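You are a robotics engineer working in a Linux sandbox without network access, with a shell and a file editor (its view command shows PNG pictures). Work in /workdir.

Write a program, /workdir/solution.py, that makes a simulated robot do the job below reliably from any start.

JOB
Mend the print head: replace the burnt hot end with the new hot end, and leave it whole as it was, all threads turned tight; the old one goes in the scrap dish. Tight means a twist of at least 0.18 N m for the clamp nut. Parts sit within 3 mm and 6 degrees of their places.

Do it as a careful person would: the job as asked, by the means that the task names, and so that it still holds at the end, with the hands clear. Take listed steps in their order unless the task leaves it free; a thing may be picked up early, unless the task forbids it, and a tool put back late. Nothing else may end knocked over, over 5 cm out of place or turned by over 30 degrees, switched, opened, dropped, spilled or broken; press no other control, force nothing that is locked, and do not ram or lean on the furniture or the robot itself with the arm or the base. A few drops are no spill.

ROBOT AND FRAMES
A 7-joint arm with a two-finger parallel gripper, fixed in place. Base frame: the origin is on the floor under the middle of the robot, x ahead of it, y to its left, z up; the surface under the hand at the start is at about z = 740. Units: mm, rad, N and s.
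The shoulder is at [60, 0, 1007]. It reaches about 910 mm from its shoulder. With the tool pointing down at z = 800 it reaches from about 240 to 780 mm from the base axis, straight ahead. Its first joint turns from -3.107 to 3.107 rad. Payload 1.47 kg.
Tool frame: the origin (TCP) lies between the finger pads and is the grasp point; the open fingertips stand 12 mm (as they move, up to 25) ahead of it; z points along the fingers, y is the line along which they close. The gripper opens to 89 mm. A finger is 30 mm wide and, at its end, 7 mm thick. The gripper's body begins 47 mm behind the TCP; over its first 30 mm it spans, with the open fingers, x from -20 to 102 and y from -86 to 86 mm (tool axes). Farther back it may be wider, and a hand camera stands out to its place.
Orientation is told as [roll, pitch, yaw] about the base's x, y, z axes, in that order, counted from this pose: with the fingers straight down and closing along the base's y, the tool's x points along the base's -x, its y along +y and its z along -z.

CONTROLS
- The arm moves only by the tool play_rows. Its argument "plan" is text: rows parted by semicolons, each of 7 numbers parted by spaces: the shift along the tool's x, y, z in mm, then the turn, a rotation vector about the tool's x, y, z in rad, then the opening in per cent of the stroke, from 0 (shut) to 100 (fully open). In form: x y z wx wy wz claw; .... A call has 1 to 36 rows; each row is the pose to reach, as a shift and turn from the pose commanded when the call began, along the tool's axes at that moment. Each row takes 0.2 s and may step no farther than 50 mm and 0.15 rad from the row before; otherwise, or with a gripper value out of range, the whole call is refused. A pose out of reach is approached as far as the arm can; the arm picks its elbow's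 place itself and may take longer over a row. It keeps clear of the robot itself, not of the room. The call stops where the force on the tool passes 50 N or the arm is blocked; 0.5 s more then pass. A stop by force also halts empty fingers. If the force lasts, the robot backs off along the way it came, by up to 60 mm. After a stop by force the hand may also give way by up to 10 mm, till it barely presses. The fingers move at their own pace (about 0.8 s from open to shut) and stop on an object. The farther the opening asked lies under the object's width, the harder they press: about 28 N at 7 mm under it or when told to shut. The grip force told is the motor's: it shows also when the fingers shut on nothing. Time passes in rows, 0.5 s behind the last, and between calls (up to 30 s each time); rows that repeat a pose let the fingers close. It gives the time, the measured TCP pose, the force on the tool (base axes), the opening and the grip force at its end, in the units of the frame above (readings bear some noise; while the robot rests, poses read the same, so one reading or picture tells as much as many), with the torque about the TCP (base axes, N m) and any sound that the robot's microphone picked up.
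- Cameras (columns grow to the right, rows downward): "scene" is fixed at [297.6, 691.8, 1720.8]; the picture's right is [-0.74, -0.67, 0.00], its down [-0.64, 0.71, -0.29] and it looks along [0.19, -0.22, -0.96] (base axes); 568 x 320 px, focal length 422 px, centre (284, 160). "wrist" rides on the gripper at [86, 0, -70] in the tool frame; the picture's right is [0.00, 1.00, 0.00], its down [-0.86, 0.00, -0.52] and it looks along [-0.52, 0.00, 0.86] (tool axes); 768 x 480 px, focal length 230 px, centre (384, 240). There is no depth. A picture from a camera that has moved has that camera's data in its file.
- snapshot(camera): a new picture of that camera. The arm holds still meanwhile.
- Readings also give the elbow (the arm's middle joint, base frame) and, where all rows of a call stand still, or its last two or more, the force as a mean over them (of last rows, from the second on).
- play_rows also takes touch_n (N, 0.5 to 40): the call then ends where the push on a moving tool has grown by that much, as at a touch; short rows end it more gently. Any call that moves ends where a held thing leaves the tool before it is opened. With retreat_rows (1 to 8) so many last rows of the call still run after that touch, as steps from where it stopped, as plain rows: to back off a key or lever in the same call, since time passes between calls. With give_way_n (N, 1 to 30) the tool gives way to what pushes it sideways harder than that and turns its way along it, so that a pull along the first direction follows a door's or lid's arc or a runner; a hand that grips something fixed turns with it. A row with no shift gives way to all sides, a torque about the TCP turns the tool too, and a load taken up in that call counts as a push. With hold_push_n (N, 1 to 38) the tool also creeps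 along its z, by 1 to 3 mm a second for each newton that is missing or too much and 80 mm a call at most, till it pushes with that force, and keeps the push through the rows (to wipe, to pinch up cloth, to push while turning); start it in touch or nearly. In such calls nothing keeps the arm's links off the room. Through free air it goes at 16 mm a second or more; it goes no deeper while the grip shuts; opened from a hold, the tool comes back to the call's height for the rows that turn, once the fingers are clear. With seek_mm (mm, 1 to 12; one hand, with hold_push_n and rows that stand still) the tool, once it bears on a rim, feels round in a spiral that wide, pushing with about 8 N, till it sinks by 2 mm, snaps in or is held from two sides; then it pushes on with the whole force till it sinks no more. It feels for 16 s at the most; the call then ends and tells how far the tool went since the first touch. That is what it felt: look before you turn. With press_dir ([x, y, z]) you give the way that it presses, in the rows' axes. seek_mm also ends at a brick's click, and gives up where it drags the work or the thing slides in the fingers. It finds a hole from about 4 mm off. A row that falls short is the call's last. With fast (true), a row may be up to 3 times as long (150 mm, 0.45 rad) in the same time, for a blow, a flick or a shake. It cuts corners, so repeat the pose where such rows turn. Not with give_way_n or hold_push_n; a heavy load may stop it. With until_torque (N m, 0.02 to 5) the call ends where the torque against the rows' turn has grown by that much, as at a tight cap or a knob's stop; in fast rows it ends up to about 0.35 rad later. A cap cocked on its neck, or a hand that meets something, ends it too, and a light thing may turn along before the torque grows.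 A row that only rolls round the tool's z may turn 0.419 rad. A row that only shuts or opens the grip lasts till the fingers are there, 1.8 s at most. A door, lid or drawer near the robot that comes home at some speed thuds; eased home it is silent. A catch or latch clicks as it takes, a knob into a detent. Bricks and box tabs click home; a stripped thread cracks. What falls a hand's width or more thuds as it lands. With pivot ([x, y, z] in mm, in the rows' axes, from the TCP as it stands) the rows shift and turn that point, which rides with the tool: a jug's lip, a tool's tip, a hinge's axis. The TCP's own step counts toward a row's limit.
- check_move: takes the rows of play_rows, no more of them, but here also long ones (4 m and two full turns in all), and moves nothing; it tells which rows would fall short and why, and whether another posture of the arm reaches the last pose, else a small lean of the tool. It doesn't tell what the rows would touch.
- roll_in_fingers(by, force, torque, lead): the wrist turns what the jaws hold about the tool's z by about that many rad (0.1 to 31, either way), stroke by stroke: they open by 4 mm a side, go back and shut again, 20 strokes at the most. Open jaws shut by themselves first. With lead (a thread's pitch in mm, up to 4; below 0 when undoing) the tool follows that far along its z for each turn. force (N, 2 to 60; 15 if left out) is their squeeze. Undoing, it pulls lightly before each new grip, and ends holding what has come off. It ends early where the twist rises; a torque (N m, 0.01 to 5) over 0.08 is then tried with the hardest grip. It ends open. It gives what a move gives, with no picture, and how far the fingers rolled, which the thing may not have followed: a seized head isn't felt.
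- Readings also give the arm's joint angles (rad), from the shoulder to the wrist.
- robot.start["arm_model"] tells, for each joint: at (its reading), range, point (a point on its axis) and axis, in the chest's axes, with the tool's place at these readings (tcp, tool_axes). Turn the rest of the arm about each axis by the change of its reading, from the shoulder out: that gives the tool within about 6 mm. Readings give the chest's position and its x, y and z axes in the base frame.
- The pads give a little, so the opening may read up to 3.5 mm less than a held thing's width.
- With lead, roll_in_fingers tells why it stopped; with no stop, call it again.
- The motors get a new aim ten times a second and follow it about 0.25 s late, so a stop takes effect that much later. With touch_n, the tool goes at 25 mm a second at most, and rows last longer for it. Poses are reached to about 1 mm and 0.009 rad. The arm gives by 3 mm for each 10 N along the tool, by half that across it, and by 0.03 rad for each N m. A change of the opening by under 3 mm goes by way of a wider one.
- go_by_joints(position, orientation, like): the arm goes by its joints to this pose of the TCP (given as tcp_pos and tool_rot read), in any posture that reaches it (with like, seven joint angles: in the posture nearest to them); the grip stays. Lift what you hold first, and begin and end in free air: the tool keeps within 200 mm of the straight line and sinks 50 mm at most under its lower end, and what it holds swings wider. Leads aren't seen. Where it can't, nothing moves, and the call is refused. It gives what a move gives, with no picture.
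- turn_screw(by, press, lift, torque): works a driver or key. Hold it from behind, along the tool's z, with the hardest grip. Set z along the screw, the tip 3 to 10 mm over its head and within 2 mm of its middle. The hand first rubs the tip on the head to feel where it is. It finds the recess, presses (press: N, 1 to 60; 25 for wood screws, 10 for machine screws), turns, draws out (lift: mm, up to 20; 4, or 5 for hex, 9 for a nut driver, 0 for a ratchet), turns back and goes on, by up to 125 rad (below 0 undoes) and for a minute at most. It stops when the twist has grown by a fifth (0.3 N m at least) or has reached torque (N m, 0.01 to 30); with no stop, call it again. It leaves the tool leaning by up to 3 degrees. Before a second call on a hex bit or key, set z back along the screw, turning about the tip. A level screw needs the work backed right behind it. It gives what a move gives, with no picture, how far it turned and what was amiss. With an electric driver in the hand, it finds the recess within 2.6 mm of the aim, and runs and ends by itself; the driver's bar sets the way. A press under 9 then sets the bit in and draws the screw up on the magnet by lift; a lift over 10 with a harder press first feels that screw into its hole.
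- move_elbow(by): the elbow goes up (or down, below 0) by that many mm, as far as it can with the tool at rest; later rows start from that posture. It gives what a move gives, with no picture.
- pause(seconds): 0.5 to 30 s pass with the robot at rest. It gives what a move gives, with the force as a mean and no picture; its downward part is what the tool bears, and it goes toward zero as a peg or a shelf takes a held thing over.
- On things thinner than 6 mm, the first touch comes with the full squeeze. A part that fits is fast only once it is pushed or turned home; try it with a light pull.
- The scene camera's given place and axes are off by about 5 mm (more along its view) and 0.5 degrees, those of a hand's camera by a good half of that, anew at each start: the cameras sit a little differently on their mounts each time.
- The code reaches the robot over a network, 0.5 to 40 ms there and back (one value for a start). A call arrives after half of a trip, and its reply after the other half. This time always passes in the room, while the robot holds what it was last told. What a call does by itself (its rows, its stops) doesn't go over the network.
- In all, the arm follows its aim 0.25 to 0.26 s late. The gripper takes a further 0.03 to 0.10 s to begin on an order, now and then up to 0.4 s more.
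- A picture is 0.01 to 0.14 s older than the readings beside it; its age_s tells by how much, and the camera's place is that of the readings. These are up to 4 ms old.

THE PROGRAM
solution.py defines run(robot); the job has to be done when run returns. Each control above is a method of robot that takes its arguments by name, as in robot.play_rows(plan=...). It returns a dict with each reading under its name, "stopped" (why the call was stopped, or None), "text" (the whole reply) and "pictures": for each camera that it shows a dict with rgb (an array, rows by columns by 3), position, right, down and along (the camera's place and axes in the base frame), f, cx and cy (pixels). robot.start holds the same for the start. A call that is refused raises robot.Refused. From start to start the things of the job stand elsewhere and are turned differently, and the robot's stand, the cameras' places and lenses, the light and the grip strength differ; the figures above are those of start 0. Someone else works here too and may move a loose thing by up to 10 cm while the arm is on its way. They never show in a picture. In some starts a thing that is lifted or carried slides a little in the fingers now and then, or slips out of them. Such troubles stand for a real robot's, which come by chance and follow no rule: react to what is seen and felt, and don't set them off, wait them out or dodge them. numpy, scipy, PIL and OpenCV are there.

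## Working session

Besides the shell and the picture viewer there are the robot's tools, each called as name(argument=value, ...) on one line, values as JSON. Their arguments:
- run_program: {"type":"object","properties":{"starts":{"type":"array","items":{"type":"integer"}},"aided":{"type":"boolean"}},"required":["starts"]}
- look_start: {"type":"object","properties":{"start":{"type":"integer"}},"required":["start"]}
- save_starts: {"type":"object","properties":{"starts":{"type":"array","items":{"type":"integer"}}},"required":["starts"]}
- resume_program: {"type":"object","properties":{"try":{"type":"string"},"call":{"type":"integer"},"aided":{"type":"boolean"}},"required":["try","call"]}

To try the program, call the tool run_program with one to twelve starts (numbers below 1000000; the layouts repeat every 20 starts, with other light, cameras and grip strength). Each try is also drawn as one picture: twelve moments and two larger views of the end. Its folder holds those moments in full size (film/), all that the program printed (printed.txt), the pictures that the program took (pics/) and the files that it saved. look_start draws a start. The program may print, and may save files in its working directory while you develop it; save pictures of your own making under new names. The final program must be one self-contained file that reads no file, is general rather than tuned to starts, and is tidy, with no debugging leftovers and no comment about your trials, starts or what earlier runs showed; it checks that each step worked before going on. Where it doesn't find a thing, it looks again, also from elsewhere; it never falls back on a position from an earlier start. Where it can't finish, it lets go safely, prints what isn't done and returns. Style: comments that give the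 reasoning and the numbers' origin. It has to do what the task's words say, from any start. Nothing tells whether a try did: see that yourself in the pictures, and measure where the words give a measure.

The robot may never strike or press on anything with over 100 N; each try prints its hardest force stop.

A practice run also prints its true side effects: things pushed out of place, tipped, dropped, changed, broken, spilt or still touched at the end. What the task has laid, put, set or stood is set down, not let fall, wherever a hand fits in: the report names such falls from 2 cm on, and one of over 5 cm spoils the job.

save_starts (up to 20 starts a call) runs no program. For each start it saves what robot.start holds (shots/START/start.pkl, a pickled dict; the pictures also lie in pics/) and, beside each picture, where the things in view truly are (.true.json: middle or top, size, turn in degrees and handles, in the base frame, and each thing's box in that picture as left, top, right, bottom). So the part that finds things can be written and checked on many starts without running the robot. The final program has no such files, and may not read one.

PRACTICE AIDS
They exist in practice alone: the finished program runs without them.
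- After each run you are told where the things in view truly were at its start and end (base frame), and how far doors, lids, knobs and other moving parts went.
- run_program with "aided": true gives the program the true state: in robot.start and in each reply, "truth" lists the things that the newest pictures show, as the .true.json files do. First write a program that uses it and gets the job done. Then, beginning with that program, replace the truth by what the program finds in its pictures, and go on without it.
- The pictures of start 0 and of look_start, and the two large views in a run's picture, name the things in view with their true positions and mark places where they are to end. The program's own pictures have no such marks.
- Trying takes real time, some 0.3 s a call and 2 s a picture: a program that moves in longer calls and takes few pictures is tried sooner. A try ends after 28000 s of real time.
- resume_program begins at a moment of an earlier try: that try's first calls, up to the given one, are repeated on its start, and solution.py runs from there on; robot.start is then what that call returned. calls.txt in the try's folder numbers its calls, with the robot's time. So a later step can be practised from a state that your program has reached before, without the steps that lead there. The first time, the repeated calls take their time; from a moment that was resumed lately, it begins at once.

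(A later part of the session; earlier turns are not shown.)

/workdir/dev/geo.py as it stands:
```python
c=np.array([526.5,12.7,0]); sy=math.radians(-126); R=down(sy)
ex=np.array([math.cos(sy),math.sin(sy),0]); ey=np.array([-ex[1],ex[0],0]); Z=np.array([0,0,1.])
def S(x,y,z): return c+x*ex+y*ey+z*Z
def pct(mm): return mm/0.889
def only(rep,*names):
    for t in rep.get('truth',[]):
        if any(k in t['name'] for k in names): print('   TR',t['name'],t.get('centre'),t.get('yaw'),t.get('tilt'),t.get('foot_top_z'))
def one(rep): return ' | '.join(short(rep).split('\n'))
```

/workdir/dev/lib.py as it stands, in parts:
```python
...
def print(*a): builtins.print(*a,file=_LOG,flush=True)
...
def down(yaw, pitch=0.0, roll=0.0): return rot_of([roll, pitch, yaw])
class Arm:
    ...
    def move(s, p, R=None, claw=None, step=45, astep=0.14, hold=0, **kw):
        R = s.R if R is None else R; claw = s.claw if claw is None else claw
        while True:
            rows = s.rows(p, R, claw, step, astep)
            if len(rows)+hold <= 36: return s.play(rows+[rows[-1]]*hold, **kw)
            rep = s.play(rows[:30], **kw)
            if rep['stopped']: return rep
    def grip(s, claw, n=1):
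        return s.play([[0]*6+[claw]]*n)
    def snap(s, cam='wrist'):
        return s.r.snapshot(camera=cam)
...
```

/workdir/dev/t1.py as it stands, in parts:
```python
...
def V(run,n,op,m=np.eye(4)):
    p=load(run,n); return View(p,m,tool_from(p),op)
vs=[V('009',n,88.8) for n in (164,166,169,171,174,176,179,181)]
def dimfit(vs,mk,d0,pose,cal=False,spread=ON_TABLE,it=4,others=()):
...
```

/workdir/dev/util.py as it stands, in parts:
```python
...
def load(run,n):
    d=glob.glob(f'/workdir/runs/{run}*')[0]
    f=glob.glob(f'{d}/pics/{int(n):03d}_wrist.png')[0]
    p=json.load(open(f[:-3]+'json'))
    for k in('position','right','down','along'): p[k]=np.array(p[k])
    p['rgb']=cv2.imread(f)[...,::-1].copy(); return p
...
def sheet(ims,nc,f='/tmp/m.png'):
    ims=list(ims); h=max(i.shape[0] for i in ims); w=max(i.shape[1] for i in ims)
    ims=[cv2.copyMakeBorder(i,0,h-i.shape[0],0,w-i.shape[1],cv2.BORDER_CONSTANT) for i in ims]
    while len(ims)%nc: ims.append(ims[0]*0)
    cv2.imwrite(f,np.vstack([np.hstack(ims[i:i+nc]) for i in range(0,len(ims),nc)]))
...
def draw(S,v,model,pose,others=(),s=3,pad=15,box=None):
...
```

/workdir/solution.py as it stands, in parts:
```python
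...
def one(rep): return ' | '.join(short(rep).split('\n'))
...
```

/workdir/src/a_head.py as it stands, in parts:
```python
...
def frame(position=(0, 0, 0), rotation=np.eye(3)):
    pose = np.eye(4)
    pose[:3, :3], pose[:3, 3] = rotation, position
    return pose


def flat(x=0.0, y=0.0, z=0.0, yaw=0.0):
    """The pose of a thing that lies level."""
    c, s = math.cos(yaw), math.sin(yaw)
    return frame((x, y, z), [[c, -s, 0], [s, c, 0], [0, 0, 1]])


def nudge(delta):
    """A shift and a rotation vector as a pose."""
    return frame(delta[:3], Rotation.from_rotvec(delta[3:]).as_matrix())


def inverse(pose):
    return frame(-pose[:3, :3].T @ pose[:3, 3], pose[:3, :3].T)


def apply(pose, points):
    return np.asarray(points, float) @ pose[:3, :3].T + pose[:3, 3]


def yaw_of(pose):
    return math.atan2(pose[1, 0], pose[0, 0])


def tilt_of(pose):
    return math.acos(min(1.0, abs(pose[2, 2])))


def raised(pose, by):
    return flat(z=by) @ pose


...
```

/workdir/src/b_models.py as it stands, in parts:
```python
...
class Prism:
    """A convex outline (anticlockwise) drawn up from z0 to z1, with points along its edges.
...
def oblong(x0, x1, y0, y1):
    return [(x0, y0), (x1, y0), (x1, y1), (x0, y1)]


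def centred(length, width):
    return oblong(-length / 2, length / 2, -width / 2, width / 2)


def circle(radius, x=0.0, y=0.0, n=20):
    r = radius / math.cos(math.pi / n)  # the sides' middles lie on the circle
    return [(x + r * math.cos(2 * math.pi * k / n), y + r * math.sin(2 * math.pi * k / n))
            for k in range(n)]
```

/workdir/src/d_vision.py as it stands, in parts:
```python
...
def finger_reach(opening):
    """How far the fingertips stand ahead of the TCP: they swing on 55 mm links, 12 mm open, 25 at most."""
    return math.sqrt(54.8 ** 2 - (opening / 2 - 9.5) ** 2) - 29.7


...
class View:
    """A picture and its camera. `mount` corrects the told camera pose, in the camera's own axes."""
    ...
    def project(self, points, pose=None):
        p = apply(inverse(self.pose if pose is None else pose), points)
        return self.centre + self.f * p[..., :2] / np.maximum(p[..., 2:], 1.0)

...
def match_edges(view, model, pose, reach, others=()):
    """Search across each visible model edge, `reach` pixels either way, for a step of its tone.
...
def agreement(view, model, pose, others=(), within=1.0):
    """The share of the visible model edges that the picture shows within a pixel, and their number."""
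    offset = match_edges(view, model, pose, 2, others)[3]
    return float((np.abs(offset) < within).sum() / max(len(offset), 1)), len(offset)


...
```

View /tmp/m.png

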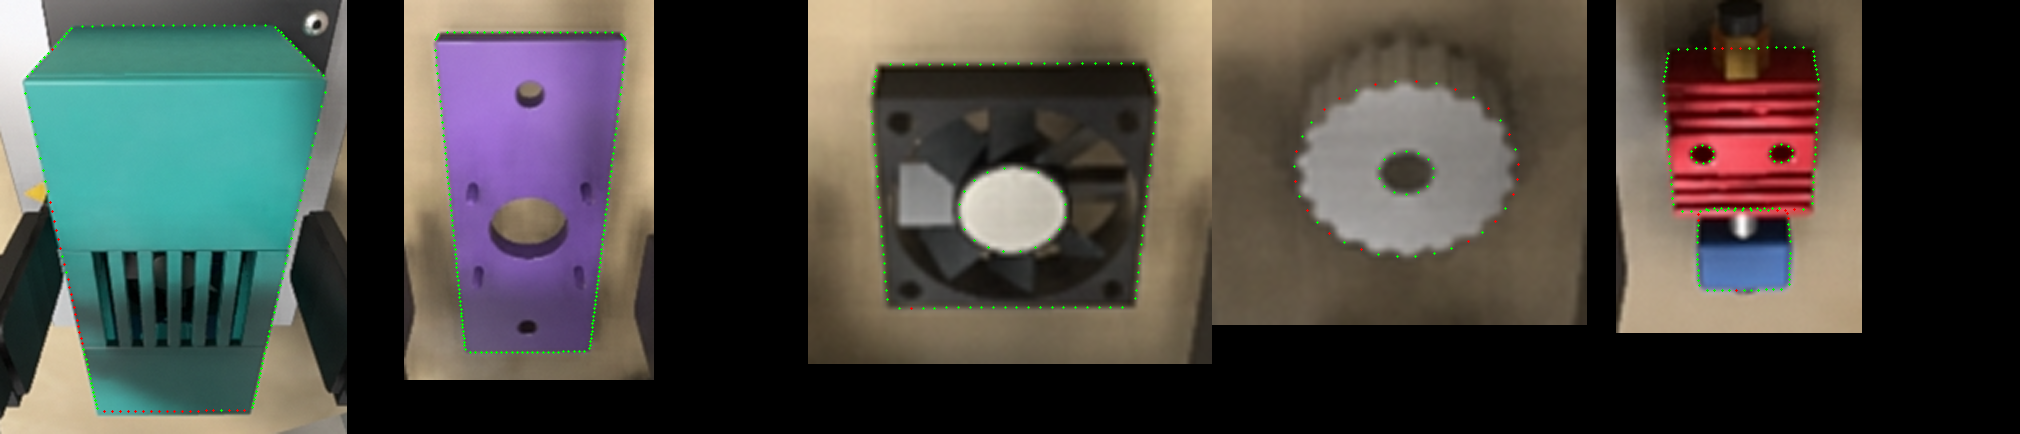

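```bash
cd /workdir; cat > dev/e7.py <<'E'
def run(robot):
    a = Arm(robot); a.claw=0
    a.move(S(0,0,850)); 
    a.move([540,304,850],down(math.pi)); a.move([540,304,775]); a.move([540,304,760],step=2,touch_n=3); a.grip(100); a.move([540,304,850])
    for name,xy,z in (('hot',(540,304),790),('nut',(400,230),790),('fan',(401,120),800),('bar',(470,189),790),('cowl',(351,1),815)):
        for yaw in (math.pi,-math.pi/2,-0.5,-math.pi/2,math.pi,math.pi/2):
            a.move([xy[0],xy[1],z+(30 if yaw==-math.pi/2 and a.last['tool_rot'][2]>-1 and a.last['tool_rot'][2]<0 else 0)],down(yaw)); 
            if not (yaw==math.pi and abs(a.last['joint angles'][6])>9): a.snap()
        a.move([xy[0],xy[1],850],down(math.pi))
    for dx,dy,z,yaw in ((0,0,830,-90),(70,0,830,-90),(-70,0,830,-90),(0,60,830,-90),(0,-60,830,-90),(0,0,920,-90),(0,0,830,0),(0,70,830,0),(0,-70,830,0),(0,0,830,-180),(0,0,900,-180)):
        a.move(S(dx,dy,z),down(sy+math.radians(yaw))); a.snap()
        if (dy,yaw)==(-70,0): a.move(S(0,0,830),down(sy-math.pi/2))
E
cat dev/lib.py dev/geo.py dev/e7.py > solution.py
```

```text
(no output)
```

resume_program(try="009_start1", call=168)

```text
start 1: the program ran to its end; ended at 683 s after 94 calls; force stops 0; side effects: none; picture: runs/010_start1/film.png
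truly, at the start (base frame, mm): print head stand middle [527.0, 13.0, 765.0], turned -126.0 degrees; new hot end middle [529.0, 304.0, 747.0], turned -122.0 degrees; clamp bar middle [527.0, 13.0, 780.0], turned -126.0 degrees; cooling fan middle [527.0, 13.0, 785.0], turned -126.0 degrees; fan cowl middle [527.0, 13.0, 779.0], turned -126.0 degrees; burnt hot end middle [519.0, 19.0, 765.0], turned -126.0 degrees; dish top [687.0, -32.0, 744.0], turned -87.0 degrees; scrap dish middle [687.0, -32.0, 754.0], turned -87.0 degrees; print head leaflet middle [855.0, 56.0, 873.0], turned -89.0 degrees
truly, at the end (base frame, mm): print head stand middle [526.0, 13.0, 765.0], turned -126.0 degrees; new hot end middle [530.0, 303.0, 747.0], turned -90.0 degrees; clamp bar middle [471.0, 189.0, 748.0], turned -90.0 degrees; cooling fan middle [401.0, 120.0, 745.0], turned -90.0 degrees; clamp nut middle [401.0, 260.0, 747.0], turned -90.0 degrees; clamp nut middle [400.0, 200.0, 747.0], turned 86.0 degrees; fan cowl middle [351.0, 1.0, 761.0], turned -90.0 degrees; burnt hot end middle [688.0, -42.0, 751.0], turned 3.0 degrees; dish top [687.0, -32.0, 744.0], turned -87.0 degrees; scrap dish middle [687.0, -32.0, 754.0], turned -87.0 degrees; print head leaflet middle [855.0, 56.0, 873.0], turned -89.0 degrees
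```

```bash
cd /workdir; d=$(ls -d runs/* | tail -1); echo $d; ls $d/pics | grep wrist.png | tr '\n' ' '
```

```text
runs/010_start1
198_wrist.png 206_wrist.png 208_wrist.png 210_wrist.png 212_wrist.png 214_wrist.png 217_wrist.png 220_wrist.png 222_wrist.png 224_wrist.png 226_wrist.png 228_wrist.png 230_wrist.png 233_wrist.png 235_wrist.png 237_wrist.png 239_wrist.png 242_wrist.png 244_wrist.png 247_wrist.png 249_wrist.png 251_wrist.png 253_wrist.png 255_wrist.png 257_wrist.png 260_wrist.png 262_wrist.png 264_wrist.png 266_wrist.png 269_wrist.png 271_wrist.png 274_wrist.png 276_wrist.png 278_wrist.png 280_wrist.png 282_wrist.png 284_wrist.png 286_wrist.png 288_wrist.png 290_wrist.png 293_wrist.png 295_wrist.png 
```

```bash
cd /workdir/dev; cat > t3.py <<'E'
from t1 import *
import os
fs=sorted(int(os.path.basename(f)[:3]) for f in glob.glob('/workdir/runs/010*/pics/*wrist.png'))[1:]
sv=[V('010',n,88.8) for n in fs[30:]]+vs
def mk(d): return [Prism(oblong(-d[0],d[0],d[1],d[2]), d[3], d[12], 'dark', step=3),
         Prism([(0, d[4]), (d[5], d[6]), (-d[5], d[6])], d[3], d[3], 'yellow', mark=True),
         Prism(centred(d[10],d[11]), 0, d[3], 'steel', mark=True, step=5),
         *[Prism(circle(d[7], x), 18, 32, 'light', mark=True, solid=True) for x in (-d[9], d[9])]]
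d,pose=dimfit(sv,mk,[72,-36,46,12,-57,11,-40,8,32,44,170,120,18],flat(525.4,12.9,740,math.radians(-125.6)),True,it=3)
pose=fit(sv,mk(d),pose,calibrate=True)
mount=inverse(sv[0].told)@sv[0].pose; print(mount[:3,3],Rotation.from_matrix(mount[:3,:3]).as_rotvec()); np.save('mount1.npy',mount)
R_=[];E_=[]
for v in sv:
    p=fit([v],mk(d),pose,spread=(9,9,9,0,0,1)); print(p[:3,3],round(math.degrees(yaw_of(p)),2),np.round(agreement(v,mk(d),p),2))
    P,n,t,o=match_edges(v,mk(d),pose,2); px=v.project(apply(pose,P))-v.centre; ok=np.isfinite(o)
    rr=np.linalg.norm(px,axis=1); rad=(px*n).sum(1)/rr; R_+=list(zip(rr[ok],rad[ok],o[ok]))
R_=np.array(R_)
for lo in range(0,300,40):
    k=(R_[:,0]>lo)&(R_[:,0]<lo+40)&(abs(R_[:,2])<1.2)
    if k.sum()>20: print(lo,k.sum(),np.linalg.lstsq(np.c_[R_[k,1],np.ones(k.sum())],R_[k,2],rcond=None)[0])
E
python3 t3.py
```

```text
dims [ 71.508 -35.517  45.463  12.537 -57.003  10.836 -40.16    7.863  32.     43.935 168.451 118.403  17.977] pose [525.614  12.848 740.   ] -125.54259054996005 rms 0.3422298674088688
[-1.149 -2.08   0.22 ] [-0.004  0.001  0.001]
[525.391  12.803 739.873] -125.6 [  0.92 326.  ]
[525.625  12.706 740.002] -125.57 [  0.94 322.  ]
[525.633  13.119 740.077] -125.58 [  0.92 324.  ]
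[525.227  13.254 739.875] -125.61 [  0.91 295.  ]
[525.944  12.749 740.132] -125.58 [  0.95 337.  ]
[525.745  12.83  739.687] -125.57 [  0.97 341.  ]
[525.485  12.951 739.877] -125.55 [  0.98 341.  ]
[525.814  12.686 740.327] -125.57 [  0.99 297.  ]
[525.727  13.126 740.302] -125.47 [  0.97 306.  ]
[525.524  12.88  740.041] -125.54 [  0.93 341.  ]
[525.711  12.605 740.37 ] -125.55 [  0.99 341.  ]
[525.681  12.698 739.65 ] -125.61 [  0.9 341. ]
[525.777  12.517 739.731] -125.73 [  0.9 291. ]
[525.645  12.803 740.39 ] -125.52 [  0.98 341.  ]
[525.788  13.022 740.24 ] -125.57 [  0.97 341.  ]
[525.56   12.918 739.868] -125.51 [  0.97 341.  ]
[525.481  12.96  739.89 ] -125.57 [  0.92 288.  ]
[525.655  12.794 739.972] -125.54 [  0.96 341.  ]
[525.574  12.943 739.883] -125.57 [  0.91 341.  ]
0 504 [-0.033  0.001]
40 2074 [ 0.012 -0.007]
80 2048 [ 0.076 -0.063]
120 792 [-0.02   0.068]
160 313 [0.167 0.066]
200 169 [ 0.399 -0.209]
240 43 [-1.289  0.649]
```

```bash
cd /workdir/dev; cat > t2.py <<'E'
from t1 import *
import os
m=np.load('mount1.npy'); r=math.radians; out=[]
fs=sorted(int(os.path.basename(f)[:3]) for f in glob.glob('/workdir/runs/010*/pics/*wrist.png'))[1:]
def G(k): return [V('010',n,88.8,m) for n in fs[6*k:6*k+6]]
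def go(name,vs,mk,d0,pose,others=(),s=3,box=None):
    print(name); d,p=dimfit(vs,mk,d0,pose,others=others,it=3)
    for v in vs:
        q=fit([v],mk(d),p); print('  ',(inverse(p)@q)[:2,3],round(math.degrees(yaw_of(inverse(p)@q)),2),np.round(agreement(v,mk(d),q),2),end='')
    print()
    out.append(draw(S,vs[2],mk(d),p,others,s=s,box=box)); return p
go('cowl',G(4),lambda d:[Prism(centred(d[0],d[1]),0,d[2],'teal',step=3)],[127,56,42],flat(351,1,740,r(-90)),s=1.6)
go('bar',G(3),lambda d:[Prism(centred(d[0],d[1]),0,d[2],'purple')],[116,46,8],flat(471,189,740,r(-90)),s=2)
go('fan',G(2),lambda d:[Prism(centred(d[0],d[0]),0,10,'dark'),Prism(circle(d[1]),d[2],d[2],'light',mark=True)],[40,8,10],flat(401.5,120,740,r(-90)),s=4)
for y in (260,200): go('nut',G(1),lambda d:[Prism(circle(d[0],n=36),0,d[2],'steel',mark=True,solid=True),Prism(circle(d[1],n=14),d[2],d[2],'dark',mark=True)],[13,3.2,14],flat(400.5,y,740,0),s=5)
go('hot',G(0),lambda d:[Prism(oblong(-d[0],d[0],d[1],d[2]),0,14,'red'),*[Prism(circle(d[3],x,n=10),14,14,'dark',mark=True) for x in(-d[4],d[4])],Prism(oblong(-d[5],d[5],d[6],d[7]),d[8],d[9],'blue')],[15,-17,17,2.3,8,10,-42,-28,1,13],flat(530,303,740,r(-90))@flat(0,10),s=3)
sheet(out,6)
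E
python3 t2.py
```

```text
cowl
dims [126.468  55.019  42.363] pose [350.053   1.021 740.   ] -89.83411750257285 rms 0.22455894781779193
   [ 0.22  -0.108] -0.05 [  0.91 125.  ]   [0.021 0.066] 0.0 [  1. 148.]   [-0.097  0.215] -0.03 [  0.92 133.  ]   [-0.128 -0.032] 0.03 [  1. 148.]   [ 0.134 -0.046] 0.06 [  0.91 124.  ]   [-0.026 -0.101] 0.05 [  1. 148.]
bar
dims [115.454  45.634   8.625] pose [470.519 188.794 740.   ] -90.12442727705172 rms 0.3284608600003685
   [ 0.225 -0.68 ] 0.19 [  0.93 170.  ]   [0.019 0.107] 0.01 [  1. 170.]   [-0.152  0.672] -0.01 [  0.86 166.  ]   [-0.03  -0.083] 0.05 [  1. 170.]   [-0.003 -0.585] 0.36 [  0.92 170.  ]   [-0.053  0.004] -0.01 [  1. 170.]
fan
dims [39.873  8.115 10.407] pose [400.741 120.026 740.   ] -89.65517354378535 rms 0.470699426744668
   [-0.028 -0.216] 0.02 [  1. 110.]   [0.214 0.193] 0.04 [  1. 110.]   [-0.121  0.206] 0.01 [  0.98 110.  ]   [ 0.307 -0.159] -0.15 [  1. 110.]   [ 0.069 -0.686] 0.21 [  1. 110.]   [-0.541  0.193] -0.12 [  0.82 110.  ]
nut
dims [16.364  3.361 14.597] pose [400.468 259.34  740.   ] 3.024376254000448 rms 0.2823454063103594
   [-0.009 -0.055] 0.03 [ 0.28 50.  ]   [ 0.078 -0.171] 0.04 [ 0.3 50. ]   [-0.713  0.567] -0.02 [ 0.26 50.  ]   [0.021 0.185] 0.03 [ 0.28 50.  ]   [ 0.039 -0.085] 0.02 [ 0.3 50. ]   [-0.713  0.508] 0.01 [ 0.28 50.  ]
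nut
dims [16.42   4.893 13.635] pose [400.497 201.903 740.   ] 0.3531479001265479 rms 0.9251777762204517
   [-0.139  2.072] -0.01 [ 0.24 50.  ]   [ 2.301 -0.759] 0.0 [ 0.28 50.  ]   [1.095 1.728] 0.0 [ 0.28 50.  ]   [ 2.289 -0.007] 0.02 [ 0.32 50.  ]   [-0.856  1.917] 0.0 [ 0.18 50.  ]   [1.861 1.91 ] -0.0 [ 0.18 50.  ]
hot
dims [ 14.699 -16.612  17.034   2.292   8.059  10.377 -42.186 -27.395   2.539  12.979] pose [538.672 302.585 740.   ] -90.17140969414466 rms 0.4254732187160266
   [ 0.183 -0.213] 0.09 [  0.85 142.  ]   [ 0.272 -0.011] -0.24 [  0.94 142.  ]   [-0.061  0.304] -0.16 [  0.89 142.  ]   [ 0.168 -0.041] -0.12 [  0.94 142.  ]   [-0.168 -0.375] 0.04 [  0.94 132.  ]   [-0.514 -0.026] 0.66 [  0.86 142.  ]
```

View /tmp/m.png

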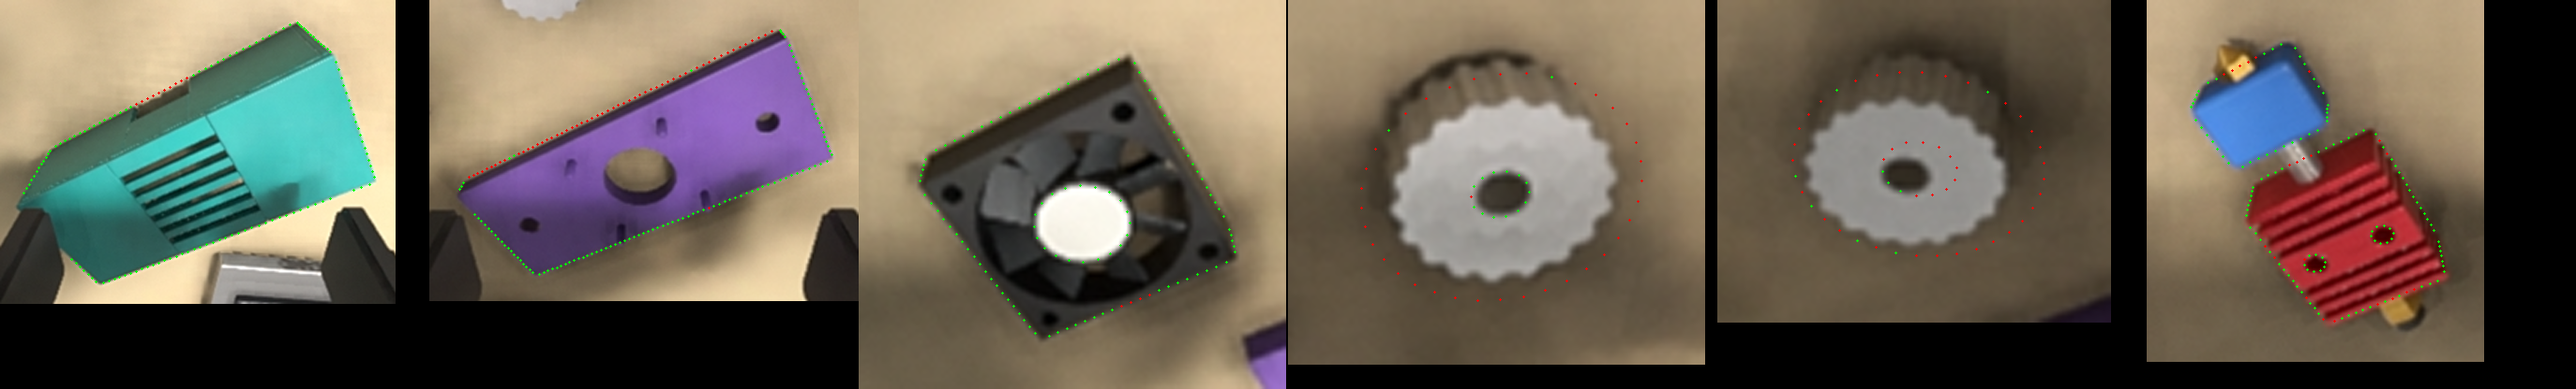

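```bash
cd /workdir/dev; sed -i 's/for x in (-d\[9\], d\[9\])\]\]/for x in (-d[9], d[9])]]/; s/18, 32, .light./18, 31.5, "light"/; s/8,32,44,170,120,18\]/8,32,44,168.4,118.4,17.5]/' t3.py; python3 t3.py | head -2; sed -i 's/^for y in (260,200): go.*/NUTM=[Prism(circle(12.9,n=36),0,14,"steel",mark=True,solid=True),Prism(circle(3.3,n=14),14,14,"dark",mark=True)]\nfor y in (260,200):\n    for v in G(1): q=fit([v],NUTM,flat(400.5,y,740),(9,9,0,0,0,0)); print(q[:2,3],np.round(agreement(v,NUTM,q),2),end="")\n    print(fit(G(1),NUTM,flat(400.5,y,740),(9,9,9,0,0,0))[:3,3])/' t2.py; python3 t2.py
```

```text
dims [ 71.509 -35.517  45.463  12.037 -56.993  10.841 -40.162   7.865  32.     43.935 168.453 118.393  17.474] pose [525.613  12.848 740.   ] -125.54212339835007 rms 0.338947100906762
[-1.148 -2.336  0.651] [-0.004  0.001  0.001]
cowl
dims [126.503  55.057  41.84 ] pose [350.071   1.016 740.   ] -89.82695050449944 rms 0.2108140444923447
   [ 0.219 -0.059] -0.05 [  0.92 126.  ]   [0.012 0.048] -0.01 [  1. 148.]   [-0.074  0.118] 0.03 [  0.93 135.  ]   [-0.142 -0.049] 0.02 [  1. 148.]   [0.124 0.003] 0.06 [  0.91 124.  ]   [-0.023 -0.119] 0.04 [  1. 148.]
bar
dims [115.594  45.592   8.112] pose [470.504 188.8   740.   ] -90.12086800895214 rms 0.3161771027663144
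   [ 0.236 -0.368] 0.14 [  0.99 170.  ]   [-0.015  0.12 ] 0.01 [  1. 170.]   [-0.088  0.426] 0.01 [  0.98 166.  ]   [-0.05  -0.069] 0.05 [  1. 170.]   [-0.022 -0.28 ] 0.24 [  0.99 170.  ]   [-0.002  0.02 ] -0.02 [  1. 170.]
fan
dims [39.735  8.106  9.945] pose [400.762 120.094 740.   ] -89.683651443188 rms 0.27619800530973065
   [0.039 0.057] 0.05 [  1. 110.]   [-0.026  0.171] 0.08 [  1. 110.]   [-0.213 -0.091] 0.03 [  0.99 110.  ]   [ 0.134 -0.181] -0.12 [  1. 110.]   [ 0.135 -0.401] 0.23 [  1. 110.]   [-0.117  0.168] -0.09 [  0.79 110.  ]
[400.405 259.455] [ 0.64 50.  ][400.531 259.312] [ 0.84 50.  ][400.6   259.673] [ 0.88 50.  ][400.435 259.599] [ 1. 50.][400.361 259.508] [ 0.64 50.  ][400.369 259.441] [ 0.98 50.  ][400.488 259.484 740.114]
[399.585 199.999] [ 0.98 50.  ][399.613 199.756] [ 1. 50.][399.925 200.364] [ 1. 50.][399.648 200.157] [ 1. 50.][399.659 199.931] [ 0.96 50.  ][399.383 200.251] [ 0.86 50.  ][399.638 200.063 740.006]
hot
dims [ 14.6   -16.721  16.86    2.319   8.023  10.373 -42.306 -27.529   2.062  12.484] pose [538.799 302.677 740.   ] -90.05675135677686 rms 0.29135472102589005
   [0.253 0.019] 0.02 [  0.92 132.  ]   [ 0.029 -0.018] 0.05 [  0.94 142.  ]   [-0.14  0.06] -0.07 [  0.91 142.  ]   [-0.012 -0.049] 0.07 [  0.93 142.  ]   [-0.092 -0.05 ] -0.03 [  0.95 132.  ]   [-0.07  -0.001] 0.16 [  0.87 142.  ]
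```

```bash
cd /workdir; cat > src/c_parts.py <<'E'

STUD_X = 44.0
STAND = [Prism(oblong(-71.5, 71.5, -35.5, 45.5), 12, 17.5, 'dark', step=3),
         Prism([(0, -57), (10.8, -40.2), (-10.8, -40.2)], 12, 12, 'yellow', mark=True),
         Prism(centred(168.5, 118.4), 0, 12, 'steel', mark=True, step=5),
         *[Prism(circle(7.9, x), 18, 31.5, 'light', mark=True, solid=True) for x in (-STUD_X, STUD_X)]]
COWL = [Prism(centred(126.5, 55.2), 0, 41.9, 'teal', step=3)]
BAR = [Prism(centred(115.6, 45.6), 0, 8, 'purple')]
FAN = [Prism(centred(39.8, 39.8), 0, 10, 'dark'), Prism(circle(8.1), 10, 10, 'light', mark=True)]
NUT = [Prism(circle(12.9, n=36), 0, 14, 'steel', mark=True, solid=True), Prism(circle(3.3, n=14), 14, 14, 'dark', mark=True)]
HOT_END = [Prism(centred(29.2, 33.6), 0, 14, 'red'),
           *[Prism(circle(2.3, x, n=10), 14, 14, 'dark', mark=True) for x in (-8, 8)],
           Prism(oblong(-10.4, 10.4, -42.3, -27.5), 2, 12.5, 'blue')]
E
cat > src/e_hand.py <<'E'

# --------------------------------------------------------------------- motion

STROKE = 88.9  # the gripper's opening at 100 per cent


def tool_pose(position, yaw):
    """The tool with its fingers straight down."""
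    return frame(position, flat(yaw=yaw)[:3, :3] @ TOOL_DOWN)


def tool_yaw(pose):
    return math.atan2(-pose[0, 1], pose[1, 1])


class Hand:
    """Moves the tool to poses in the base frame.

    Rows count from the commanded pose, which is never told. It is kept here as
    `aim`, since each reading scatters round it by about half a millimetre.
    """

    def __init__(self, robot):
        self.robot = robot
        self.mount = np.eye(4)
        self.read(robot.start)
        self.aim = self.pose.copy()
        self.asked = self.opening

    def read(self, reply):
        self.reply = reply
        self.pose = frame(reply['tcp_pos'],
                          Rotation.from_euler('xyz', reply['tool_rot']).as_matrix() @ TOOL_DOWN)
        self.opening = reply['opening']
        self.force = np.array(reply.get('mean force', reply['contact_force']), float)
        self.joints = np.array(reply['joint angles'], float)
        return reply

    def resync(self, reply):
        """After a call that steers by itself: the aim is the reading plus what the arm gives under load."""
        self.read(reply)
        self.aim = self.pose.copy()
        if np.linalg.norm(self.force) > 2:
            self.aim[:3, 3] -= self.force * [0.15, 0.15, 0.3]
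        return reply

    def play(self, poses, opening=None, **options):
        """One play_rows call through these poses."""
        self.asked = self.asked if opening is None else opening
        claw = min(100.0, 100 * self.asked / STROKE)
        rows = []
        for pose in poses:
            step = inverse(self.aim) @ pose
            rows.append([*step[:3, 3], *Rotation.from_matrix(step[:3, :3]).as_rotvec(), claw])
        reply = self.robot.play_rows(
            plan='; '.join(' '.join(f'{v:.4f}' for v in row) for row in rows), **options)
        self.read(reply)
        off = self.pose[:3, 3] - poses[-1][:3, 3]
        loaded = np.linalg.norm(self.force) > 2
        if reply['stopped'] or set(options) - {'touch_n'} or (np.linalg.norm(off) > 3 and not loaded):
            return self.resync(reply)
        self.aim = poses[-1].copy()
        if not loaded and len(poses) > 1:
            # Free arrivals slowly pull the kept aim onto the true one.
            turn = Rotation.from_matrix(self.pose[:3, :3] @ self.aim[:3, :3].T).as_rotvec()
            self.aim[:3, 3] += 0.25 * off
            self.aim[:3, :3] = Rotation.from_rotvec(0.25 * turn).as_matrix() @ self.aim[:3, :3]
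        return reply

    def line(self, start, end, step):
        """Poses from start to end, at most step mm and 0.14 rad apart."""
        turn = Rotation.from_matrix(end[:3, :3] @ start[:3, :3].T).as_rotvec()
        shift = end[:3, 3] - start[:3, 3]
        n = max(1, math.ceil(np.linalg.norm(shift) / step), math.ceil(np.linalg.norm(turn) / 0.14))
        return [frame(start[:3, 3] + shift * k / n,
                      Rotation.from_rotvec(turn * k / n).as_matrix() @ start[:3, :3])
                for k in range(1, n + 1)]

    def follow(self, poses, opening=None, **options):
        for first in range(0, len(poses), 20):
            reply = self.play(poses[first:first + 20], opening, **options)
            if reply['stopped']:
                break
        return reply

    def go(self, target, step=40.0, opening=None, **options):
        return self.follow(self.line(self.aim, target, step) + [target], opening, **options)

    def grip(self, opening):
        return self.play([self.aim], opening)

    def look(self):
        picture = self.robot.snapshot(camera='wrist')['pictures']['wrist']
        return View(picture, self.mount, self.pose, self.opening)

E
python3 -c "
import numpy as np; print('MOUNT1=np.array(',np.round(np.load('dev/mount1.npy'),6).tolist(),')')" > dev/m1.py
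cat > dev/x0.py <<'E'
import builtins
_LOG=open('log.txt','w')
def print(*a): builtins.print(*a,file=_LOG,flush=True)
np.set_printoptions(precision=2,suppress=True,linewidth=200)
def desc(p): return f'{p[:3,3]} yaw {math.degrees(yaw_of(p)):.1f} tilt {math.degrees(tilt_of(p)):.1f}'
def extra(rep): return ' | '.join(l[:170] for l in rep['text'].split('\n') if not l.startswith(('t:','tcp_pos','tool_rot','contact_force','chest','elbow','joint','grasp','opening','mean','ft_')))
def tru(h,name):
    for t in h.robot.snapshot(camera='wrist').get('truth',[]):
        if any(n in t['name'] for n in name.split(',')): print('   TR',t['name'],t['centre'],t['yaw'],t['tilt'])
def fly(h,p,opening=None,z=850):
    a=h.aim.copy(); a[2,3]=max(a[2,3],z); b=p.copy(); b[2,3]=z
    h.follow(h.line(h.aim,a,25)+h.line(a,b,45)+h.line(b,p,25)+[p],opening)
def take(h,model,pose,turn,tip,width,spread=ON_TABLE):
    def tp(up): return tool_pose(pose[:3,3]+UP*(tip+finger_reach(width)+up),yaw_of(pose)+turn)
    fly(h,tp(25),width+14); pose=fit([h.look()],model,pose,spread)
    h.go(tp(0),8); h.grip(0); v=h.look(); p2=fit([v],model,pose,spread)
    print('take',desc(pose),'->',desc(p2),h.opening,agreement(v,model,p2))
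    return inverse(h.pose)@p2
def state(h,tag,seat,held):
    e=inverse(seat)@h.pose@held
    print(f'  {tag} t {h.reply["t"]} err',e[:3,3],f'yaw {math.degrees(yaw_of(e)):.1f} tilt {math.degrees(tilt_of(e)):.1f} F',h.force,'T',h.reply['ft_torque'],extra(h.reply).replace('the force on the tool changed by as much as was asked; the commanded pose now lies on the row\'s line, as far along as the tool got','touch')); return e[2,3]
def trial(h,model,seat,held,up,offs,spread=(2,2,2,0.02,0.05,0.03),depth=0):
    for dx,dy,da in offs:
        tgt=seat@flat(dx,dy,0,math.radians(da))@inverse(held)
        h.go(raised(tgt,up+5),4)
        v=h.look(); p=fit([v],model,h.pose@held,spread,(4,3,2,2)); print('offset',dx,dy,da,'in hand change',desc(inverse(h.pose@held)@p),np.round(agreement(v,model,p),2))
        h.go(raised(tgt,depth-4),1.5,touch_n=6); z=state(h,'down',seat,held)
        if z>depth+1.5:
            h.play([h.aim]*3,hold_push_n=10,seek_mm=3); state(h,'seek',seat,held)
        if (dx,dy,da)!=offs[-1]: h.go(raised(h.aim,up+4),3); state(h,'up',seat,held)
E
cat > dev/x1.py <<'E'
def run(robot):
    h=Hand(robot); h.mount=MOUNT1; r=math.radians
    st=flat(525.6,12.85,740,r(-125.55))
    def stand():
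        fly(h,tool_pose(st[:3,3]+90*UP,yaw_of(st)),88.9); s=fit([h.look()],STAND,st); print('stand',desc(s)); return s
    held=take(h,HOT_END,flat(538.8,302.7,740,r(-90)),-math.pi/2,7.5,30)
    seat=st@flat(0,0,18); fly(h,raised(seat@inverse(held),25))
    trial(h,HOT_END,seat,held,10,[(0,0,0),(1,0,0),(0,1,0),(2,0,0),(0,-2,0),(0,0,5),(0,0,0)])
    h.play([h.aim]*5,hold_push_n=20); state(h,'push',seat,held)
    h.go(raised(h.pose,0),2); h.grip(40); st=stand(); tru(h,'new hot,stand')
    held=take(h,BAR,flat(470.5,188.8,740,r(-90)),0,2,46)
    seat=st@flat(0,0,32); fly(h,raised(seat@inverse(held),30))
    trial(h,BAR,seat,held,20,[(0,0,0),(1,0,0),(0,1.5,0),(2.5,0,0),(0,0,2),(0,0,0)])
    h.play([h.aim]*5,hold_push_n=20); state(h,'push',seat,held)
    h.go(raised(h.pose,0),2); h.grip(56); st=stand(); tru(h,'new hot,stand,bar')
    held=take(h,NUT,flat(400.5,259.5,740,r(-90)),0,3,26,(9,9,0,0,0,0))
    seat=st@flat(44,0,40); fly(h,raised(seat@inverse(held),25))
    trial(h,NUT,seat,held,12,[(0,0,0),(1,0,0),(0,2,0),(3,0,0),(0,0,0)],(2,2,0,0,0,0),6.5)
E
cat src/*.py dev/m1.py dev/x0.py dev/x1.py > solution.py; tail -1 runs/010*/calls.txt
```

```text
262 683.0 s snapshot
```

resume_program(try="010_start1", call=262, aided=true)

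```text
start 1: the program ran to its end; ended at 910 s after 111 calls; force stops 0; side effects: ph nut0 is still touched; picture: runs/011_start1/film.png
truly, at the start (base frame, mm): print head stand middle [527.0, 13.0, 765.0], turned -126.0 degrees; new hot end middle [529.0, 304.0, 747.0], turned -122.0 degrees; clamp bar middle [527.0, 13.0, 780.0], turned -126.0 degrees; cooling fan middle [527.0, 13.0, 785.0], turned -126.0 degrees; fan cowl middle [527.0, 13.0, 779.0], turned -126.0 degrees; burnt hot end middle [519.0, 19.0, 765.0], turned -126.0 degrees; dish top [687.0, -32.0, 744.0], turned -87.0 degrees; scrap dish middle [687.0, -32.0, 754.0], turned -87.0 degrees; print head leaflet middle [855.0, 56.0, 873.0], turned -89.0 degrees
truly, at the end (base frame, mm): print head stand middle [522.0, 13.0, 765.0], turned -128.0 degrees; new hot end middle [514.0, 19.0, 765.0], turned -128.0 degrees; clamp bar middle [522.0, 13.0, 780.0], turned -128.0 degrees; cooling fan middle [401.0, 120.0, 745.0], turned -90.0 degrees; clamp nut middle [505.0, -24.0, 793.0], turned -126.0 degrees; clamp nut middle [400.0, 200.0, 747.0], turned 86.0 degrees; fan cowl middle [351.0, 1.0, 761.0], turned -90.0 degrees; burnt hot end middle [688.0, -42.0, 751.0], turned 3.0 degrees; dish top [687.0, -32.0, 744.0], turned -87.0 degrees; scrap dish middle [687.0, -32.0, 754.0], turned -87.0 degrees; print head leaflet middle [855.0, 56.0, 873.0], turned -89.0 degrees
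```

```bash
cd /workdir; d=$(ls -d runs/* | tail -1); echo $d; grep -v '  up ' $d/log.txt | sed 's/ T \[[^]]*\]//; s/in hand change/ih/; s/stopped in row/row/' | cut -c1-250; tail -1 $d/calls.txt
```

```text
runs/011_start1
take [538.72 302.66 740.  ] yaw -90.1 tilt 0.0 -> [538.75 301.02 740.  ] yaw -90.0 tilt 0.0 29.9 (0.8645833333333334, 96)
offset 0 0 0 ih [0.29 1.2  0.99] yaw 0.0 tilt 0.2 [  0.83 113.  ]
  down t 700.1 err [0.17 1.84 8.9 ] yaw 0.3 tilt 0.2 F [-0.3  0.6  0.3] row 7: touch
  seek t 706.0 err [ 0.01 -0.53 -0.09] yaw 0.0 tilt 0.4 F [-0.34 -0.61  6.81] the tool went since the first touch: [-2.4, 1.8, -8.9] | row 3: it sank and bears again, or is held from two sides; the commanded pose is now the measured one
offset 1 0 0 ih [0.37 1.07 0.91] yaw 0.1 tilt 0.2 [  0.81 113.  ]
  down t 710.3 err [ 1.34 -0.53  9.  ] yaw -0.1 tilt 0.2 F [0.3 1.  0.4] row 9: touch
  seek t 712.6 err [ 0.26 -0.18 -0.1 ] yaw -0.1 tilt 0.2 F [-0.99  0.78  5.61] the tool went since the first touch: [0.1, 0.7, -8.8] | row 3: it sank and bears again, or is held from two sides; the commanded pose is now the measured one
offset 0 1 0 ih [0.13 1.59 0.87] yaw -0.0 tilt 0.2 [ 0.79 98.  ]
  down t 717.6 err [-0.61 -0.02  7.59] yaw -0.1 tilt 0.3 F [-0.9  0.4  0.2] row 9: touch
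  seek t 726.0 err [ 0.16 -0.1   0.21] yaw 0.1 tilt 1.2 F [-2.53  0.81  6.91] the tool went since the first touch: [-1.1, -1.0, 0.2] | row 3: it sank and bears again, or is held from two sides; the commanded pose is now the measured one
offset 2 0 0 ih [0.19 1.52 0.98] yaw -0.0 tilt 0.2 [ 0.78 98.  ]
  down t 731.2 err [ 1.59 -0.81  8.9 ] yaw 0.2 tilt 0.0 F [-0.7 -0.2  0.3] row 9: touch
  seek t 738.2 err [-0.56 -0.41  0.1 ] yaw -0.1 tilt 0.8 F [0.08 0.8  7.09] the tool went since the first touch: [1.2, 0.7, 0.3] | row 3: it sank and bears again, or is held from two sides; the commanded pose is now the measured one
offset 0 -2 0 ih [-0.1   1.08  0.82] yaw 0.1 tilt 0.2 [ 0.83 96.  ]
  down t 744.3 err [-0.07 -0.8   0.  ] yaw -0.1 tilt 0.2 F [ 0.8 -0.2  0. ] row 14: touch
offset 0 0 5 ih [0.3  1.17 0.76] yaw 0.2 tilt 0.1 [  0.87 113.  ]
  down t 749.2 err [-0.1 -0.2  8.3] yaw 4.9 tilt 0.1 F [ 0.4 -0.1  1.2] row 8: touch
  seek t 756.9 err [ 0.3  -0.44 -0.1 ] yaw 1.7 tilt 0.2 F [-2.39 -0.37  7.18] the tool went since the first touch: [-0.5, -0.2, -8.0] | row 3: it sank and bears again, or is held from two sides; the commanded pose is now the measured one
offset 0 0 0 ih [0.19 1.19 0.81] yaw 0.1 tilt 0.2 [ 0.81 96.  ]
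  down t 763.3 err [-0.53 -0.02 -0.09] yaw 0.2 tilt 0.3 F [-0.3  0.6  0.9] row 15: touch
  push t 764.9 err [-0.59 -0.01 -0.1 ] yaw 0.2 tilt 0.2 F [-8.63 -0.29 17.56] 
stand [525.37  12.56 740.  ] yaw -125.6 tilt 0.0
   TR print head stand [526.0, 13.0, 765.0] -126.0 0
   TR new hot end [519.0, 18.0, 765.0] -125.0 0
take [470.56 188.72 740.  ] yaw -90.0 tilt 0.0 -> [469.61 188.76 740.  ] yaw -89.8 tilt 0.0 46.1 (1.0, 136)
offset 0 0 0 ih [-0.44  0.05  0.86] yaw 0.2 tilt 0.6 [  0.91 135.  ]
  down t 786.0 err [ 0.08  0.08 -0.  ] yaw -0.2 tilt 0.0 F [ 0.4 -0.6  0.1] row 20: touch
offset 1 0 0 ih [-0.01  0.27  0.27] yaw 0.1 tilt 0.2 [  0.92 133.  ]
  down t 790.4 err [ 1.34  0.65 19.  ] yaw -0.2 tilt 0.2 F [-0.3  0.5  1.5] row 8: touch
  seek t 795.1 err [-0.09 -0.76 -0.1 ] yaw -0.2 tilt 0.2 F [-0.54  1.19  5.51] the tool went since the first touch: [-0.8, 2.2, -18.9] | row 3: it sank and bears again, or is held from two sides; the commanded pose is now the measured one
offset 0 1.5 0 ih [0.28 0.15 0.35] yaw 0.1 tilt 0.2 [  0.93 131.  ]
  down t 800.8 err [-1.    1.85 19.1 ] yaw -0.0 tilt 0.2 F [ 0.6 -1.6  1.3] row 9: touch
  seek t 806.9 err [ 0.13 -0.42 -0.1 ] yaw 0.1 tilt 0.2 F [-0.29  0.08  6.19] the tool went since the first touch: [-2.4, 0.9, -19.0] | row 3: it sank and bears again, or is held from two sides; the commanded pose is now the measured one
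offset 2.5 0 0 ih [-0.22  0.26  0.75] yaw 0.2 tilt 0.5 [  0.93 132.  ]
  down t 812.6 err [ 2.28  1.79 19.  ] yaw 0.1 tilt 0.3 F [-0.5  0.  -0.3] row 9: touch
  seek t 817.4 err [ 0.28 -0.08 -0.1 ] yaw -0.2 tilt 0.1 F [-0.61  0.09  5.62] the tool went since the first touch: [-1.0, 2.6, -19.0] | row 3: it sank and bears again, or is held from two sides; the commanded pose is now the measured one
offset 0 0 2 ih [0.07 0.37 0.19] yaw 0.1 tilt 0.2 [  0.92 132.  ]
  down t 823.1 err [-0.91  0.44 19.  ] yaw 1.8 tilt 0.1 F [-1.  -0.6  0.9] row 9: touch
  seek t 830.9 err [-0.01 -0.25 -0.01] yaw -0.6 tilt 0.5 F [-0.15  0.33  6.41] the tool went since the first touch: [-1.7, -0.8, -18.7] | row 3: it sank and bears again, or is held from two sides; the commanded pose is now the measured one
offset 0 0 0 ih [-0.01  0.47  0.86] yaw 0.2 tilt 0.1 [  0.92 132.  ]
  down t 839.1 err [0.08 0.17 0.  ] yaw 0.1 tilt 0.1 F [-0.5 -0.2 -0.5] row 20: touch
  push t 840.6 err [-0.56  0.4  -0.1 ] yaw -0.0 tilt 0.3 F [-8.93 -0.39 17.85] 
stand [525.44  12.57 740.  ] yaw -125.5 tilt 0.0
   TR print head stand [526.0, 13.0, 765.0] -126.0 0
   TR new hot end [519.0, 18.0, 765.0] -125.0 0
   TR clamp bar [526.0, 13.0, 780.0] -126.0 0
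take [400.45 259.08 740.  ] yaw -90.0 tilt 0.0 -> [400.8  259.35 740.  ] yaw -90.0 tilt 0.0 25.8 (0.9523809523809523, 42)
offset 0 0 0 ih [0.59 0.17 0.  ] yaw 0.0 tilt 0.0 [ 0.76 42.  ]
  down t 857.5 err [-1.45 -3.17 11.  ] yaw -0.2 tilt 0.4 F [-0.6  0.6  1.5] row 8: touch
  seek t 862.2 err [-0.12 -0.43  5.4 ] yaw -0.1 tilt 0.2 F [-0.78  0.1   7.12] the tool went since the first touch: [0.2, -2.8, -5.5] | row 3: it sank and bears again, or is held from two sides; the commanded pose is now the measured one
offset 1 0 0 ih [ 0.86 -0.36 -0.  ] yaw 0.0 tilt 0.0 [ 0.76 42.  ]
  down t 866.0 err [ 1.19  0.14 10.6 ] yaw 0.0 tilt 0.2 F [-0.7 -0.1  0.7] row 8: touch
  seek t 875.2 err [ 1.84 -4.56  4.3 ] yaw 0.0 tilt 0.2 F [-0.14 -0.27  7.56] the tool went since the first touch: [-5.7, 2.2, -6.0] | row 3: it sank and bears again, or is held from two sides; the commanded pose is now the measured one
offset 0 2 0 ih [ 2.09  0.05 -0.  ] yaw 0.0 tilt 0.0 [ 0.79 42.  ]
  down t 880.6 err [0.24 2.16 9.5 ] yaw 0.0 tilt 0.2 F [-0.1 -0.1  0.3] row 8: touch
  seek t 885.0 err [-0.88  4.79  4.3 ] yaw 0.0 tilt 0.2 F [-0.71  0.09  7.06] the tool went since the first touch: [2.3, -0.4, -5.4] | row 3: it sank and bears again, or is held from two sides; the commanded pose is now the measured one
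offset 3 0 0 ih [2.17 0.04 0.  ] yaw -0.0 tilt 0.0 [ 0.71 42.  ]
  down t 890.7 err [ 3.27 -0.05  9.3 ] yaw 0.0 tilt 0.3 F [-0.4  0.1  0.7] row 10: touch
  seek t 897.2 err [ 1.84 -5.23  4.1 ] yaw 0.1 tilt 0.2 F [-0.76 -0.18  7.29] the tool went since the first touch: [-3.6, 4.4, -5.1] | row 3: it sank and bears again, or is held from two sides; the commanded pose is now the measured one
offset 0 0 0 ih [2.12 0.21 0.  ] yaw -0.0 tilt 0.0 [ 0.79 42.  ]
  down t 902.8 err [-0.04  0.54  9.3 ] yaw 0.0 tilt 0.2 F [-0.4  0.   0.9] row 10: touch
  seek t 909.5 err [-2.66  4.06  3.8 ] yaw 0.2 tilt 0.4 F [-0.76 -0.49  7.44] the tool went since the first touch: [4.1, 0.0, -5.3] | row 3: it sank and bears again, or is held from two sides; the commanded pose is now the measured one
373 909.5 s play_rows
```

```bash
cd /workdir; python3 - <<'E'
s=open('src/e_hand.py').read()
s=s.replace("""        self.read(robot.start)
        self.aim = self.pose.copy()
""","""        self.resync(robot.start)
""")
s=s.replace("""        self.aim = self.pose.copy()
        if np.linalg""","""        self.aim, self.doubt = self.pose.copy(), 1.0
        if np.linalg""")
s=s.replace("""        self.aim = poses[-1].copy()
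        if not loaded and len(poses) > 1:
            # Free arrivals slowly pull the kept aim onto the true one.
            turn = Rotation.from_matrix(self.pose[:3, :3] @ self.aim[:3, :3].T).as_rotvec()
            self.aim[:3, 3] += 0.25 * off
            self.aim[:3, :3] = Rotation.from_rotvec(0.25 * turn).as_matrix() @ self.aim[:3, :3]
""","""        way = np.linalg.norm(poses[-1][:3, 3] - self.aim[:3, 3])
        self.aim = poses[-1].copy()
        if not loaded and way > 1:
            # A running mean of free arrivals. `doubt` is the aim's variance over a reading's;
            # it grows with the way, since rows follow the tool's not quite known axes.
            self.doubt += 0.05 + (way / 80) ** 2
            gain = self.doubt / (self.doubt + 1)
            self.doubt *= 1 - gain
            turn = Rotation.from_matrix(self.pose[:3, :3] @ self.aim[:3, :3].T).as_rotvec()
            self.aim[:3, 3] += gain * off
            self.aim[:3, :3] = Rotation.from_rotvec(0.4 * turn).as_matrix() @ self.aim[:3, :3]
""")
open('src/e_hand.py','w').write(s)
E
cat > dev/x1.py <<'E'
def run(robot):
    h=Hand(robot); h.mount=MOUNT1; r=math.radians; h.asked=0
    st=flat(522,13,740,r(-128))
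    def stand(others=()):
        fly(h,tool_pose(st[:3,3]+90*UP,yaw_of(st)),88.9); v=h.look(); s=fit([v],STAND,st,others=others); print('stand',desc(s),agreement(v,STAND,s,others)); return s
    def show(tag): print(tag,h.reply['t'],h.pose[:3,3],h.reply['tool_rot'],'F',h.force,'T',h.reply['ft_torque'],h.opening,h.joints[6],extra(h.reply))
    for k in range(5):
        h.resync(robot.roll_in_fingers(by=31,force=15,lead=1,torque=0.25)); show('roll'); tru(h,'clamp nut,stand')
        if h.reply['stopped']: break
    h.asked=h.opening
    st=stand([(BAR,st@flat(0,0,32))])
    held=take(h,NUT,flat(399.6,200.1,740,r(-90)),0,3,26,(9,9,0,0,0,0))
    seat=st@flat(-44,0,40); tgt=seat@inverse(held); fly(h,raised(tgt,25)); h.go(raised(tgt,16),4); state(h,'hover',seat,held)
    h.go(raised(tgt,3),1.5,touch_n=4); z=state(h,'down',seat,held)
    h.play([h.aim]*8,hold_push_n=6); z=state(h,'push',seat,held)
    if z>9: h.play([h.aim]*3,hold_push_n=8,seek_mm=2); state(h,'seek',seat,held)
    tru(h,'clamp nut,stand')
    def spin(a,**kw):
        n=math.ceil(abs(a)/0.41); base=h.aim.copy(); 
        plan='; '.join(f'0 0 0 0 0 {a*k/n:.4f} {100*h.asked/STROKE:.2f}' for k in range(1,n+1))
        h.read(robot.play_rows(plan=plan,**kw))
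        if h.reply['stopped']: h.resync(h.reply)
        else: h.aim=base@nudge([0,0,0,0,0,a])
    spin(1.5); show('spin')
    for k in range(8):
        h.grip(35); spin(-3.0); h.go(raised(h.aim,-0.48)); h.grip(0); show('gripped'); spin(3.0); show('spin')
        if k%3==0: tru(h,'clamp nut,stand')
    h.grip(35); spin(-3.0); tru(h,'clamp nut,stand')
    for k in range(5):
        h.resync(robot.roll_in_fingers(by=31,force=15,lead=1,torque=0.25)); show('roll'); tru(h,'clamp nut,stand')
        if h.reply['stopped']: break
    h.asked=h.opening; h.go(raised(h.aim,40))
    h.go(tool_pose(h.aim[:3,3],r(-128)))
    st=stand([(BAR,st@flat(0,0,32))])
    held=take(h,FAN,flat(400.8,120.1,740,r(-90)),0,2,40)
    seat=st@flat(0,0,40); fly(h,raised(seat@inverse(held),25))
    trial(h,FAN,seat,held,10,[(0,0,0),(1,0,0),(0,1.5,0),(0,0,4),(0,0,0)],ON_TABLE)
    h.play([h.aim]*5,hold_push_n=12); state(h,'push',seat,held)
    h.go(raised(h.pose,0),2); h.grip(50); st=stand([(BAR,st@flat(0,0,32))]); tru(h,'fan,stand')
    held=take(h,COWL,flat(350.1,1.0,740,r(-90)),0,15,56)
    seat=st@flat(0,0,18); fly(h,raised(seat@inverse(held),45),z=860)
    trial(h,COWL,seat,held,38,[(1.5,0,0),(0,1.5,0),(0,0,0)],ON_TABLE)
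    h.play([h.aim]*5,hold_push_n=15); state(h,'push',seat,held)
    h.go(raised(h.pose,0),2); h.grip(70); st=stand([(COWL,st@flat(0,0,18))]); tru(h,'fan,stand')
E
cat src/*.py dev/m1.py dev/x0.py dev/x1.py > solution.py
```

```text
(no output)
```

resume_program(try="011_start1", call=373, aided=true)

```text
start 1: the program ran to its end; ended at 1220 s after 125 calls; force stops 0; side effects: none; picture: runs/012_start1/film.png
truly, at the start (base frame, mm): print head stand middle [527.0, 13.0, 765.0], turned -126.0 degrees; new hot end middle [529.0, 304.0, 747.0], turned -122.0 degrees; clamp bar middle [527.0, 13.0, 780.0], turned -126.0 degrees; cooling fan middle [527.0, 13.0, 785.0], turned -126.0 degrees; fan cowl middle [527.0, 13.0, 779.0], turned -126.0 degrees; burnt hot end middle [519.0, 19.0, 765.0], turned -126.0 degrees; dish top [687.0, -32.0, 744.0], turned -87.0 degrees; scrap dish middle [687.0, -32.0, 754.0], turned -87.0 degrees; print head leaflet middle [855.0, 56.0, 873.0], turned -89.0 degrees
truly, at the end (base frame, mm): print head stand middle [519.0, 14.0, 765.0], turned -127.0 degrees; new hot end middle [512.0, 19.0, 765.0], turned -126.0 degrees; clamp bar middle [519.0, 13.0, 780.0], turned -127.0 degrees; cooling fan middle [519.0, 13.0, 785.0], turned -127.0 degrees; clamp nut middle [449.0, -94.0, 747.0], turned 65.0 degrees; fan cowl middle [519.0, 14.0, 779.0], turned -127.0 degrees; burnt hot end middle [688.0, -42.0, 751.0], turned 3.0 degrees; dish top [687.0, -32.0, 744.0], turned -87.0 degrees; scrap dish middle [687.0, -32.0, 754.0], turned -87.0 degrees; print head leaflet middle [855.0, 56.0, 873.0], turned -89.0 degrees
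```

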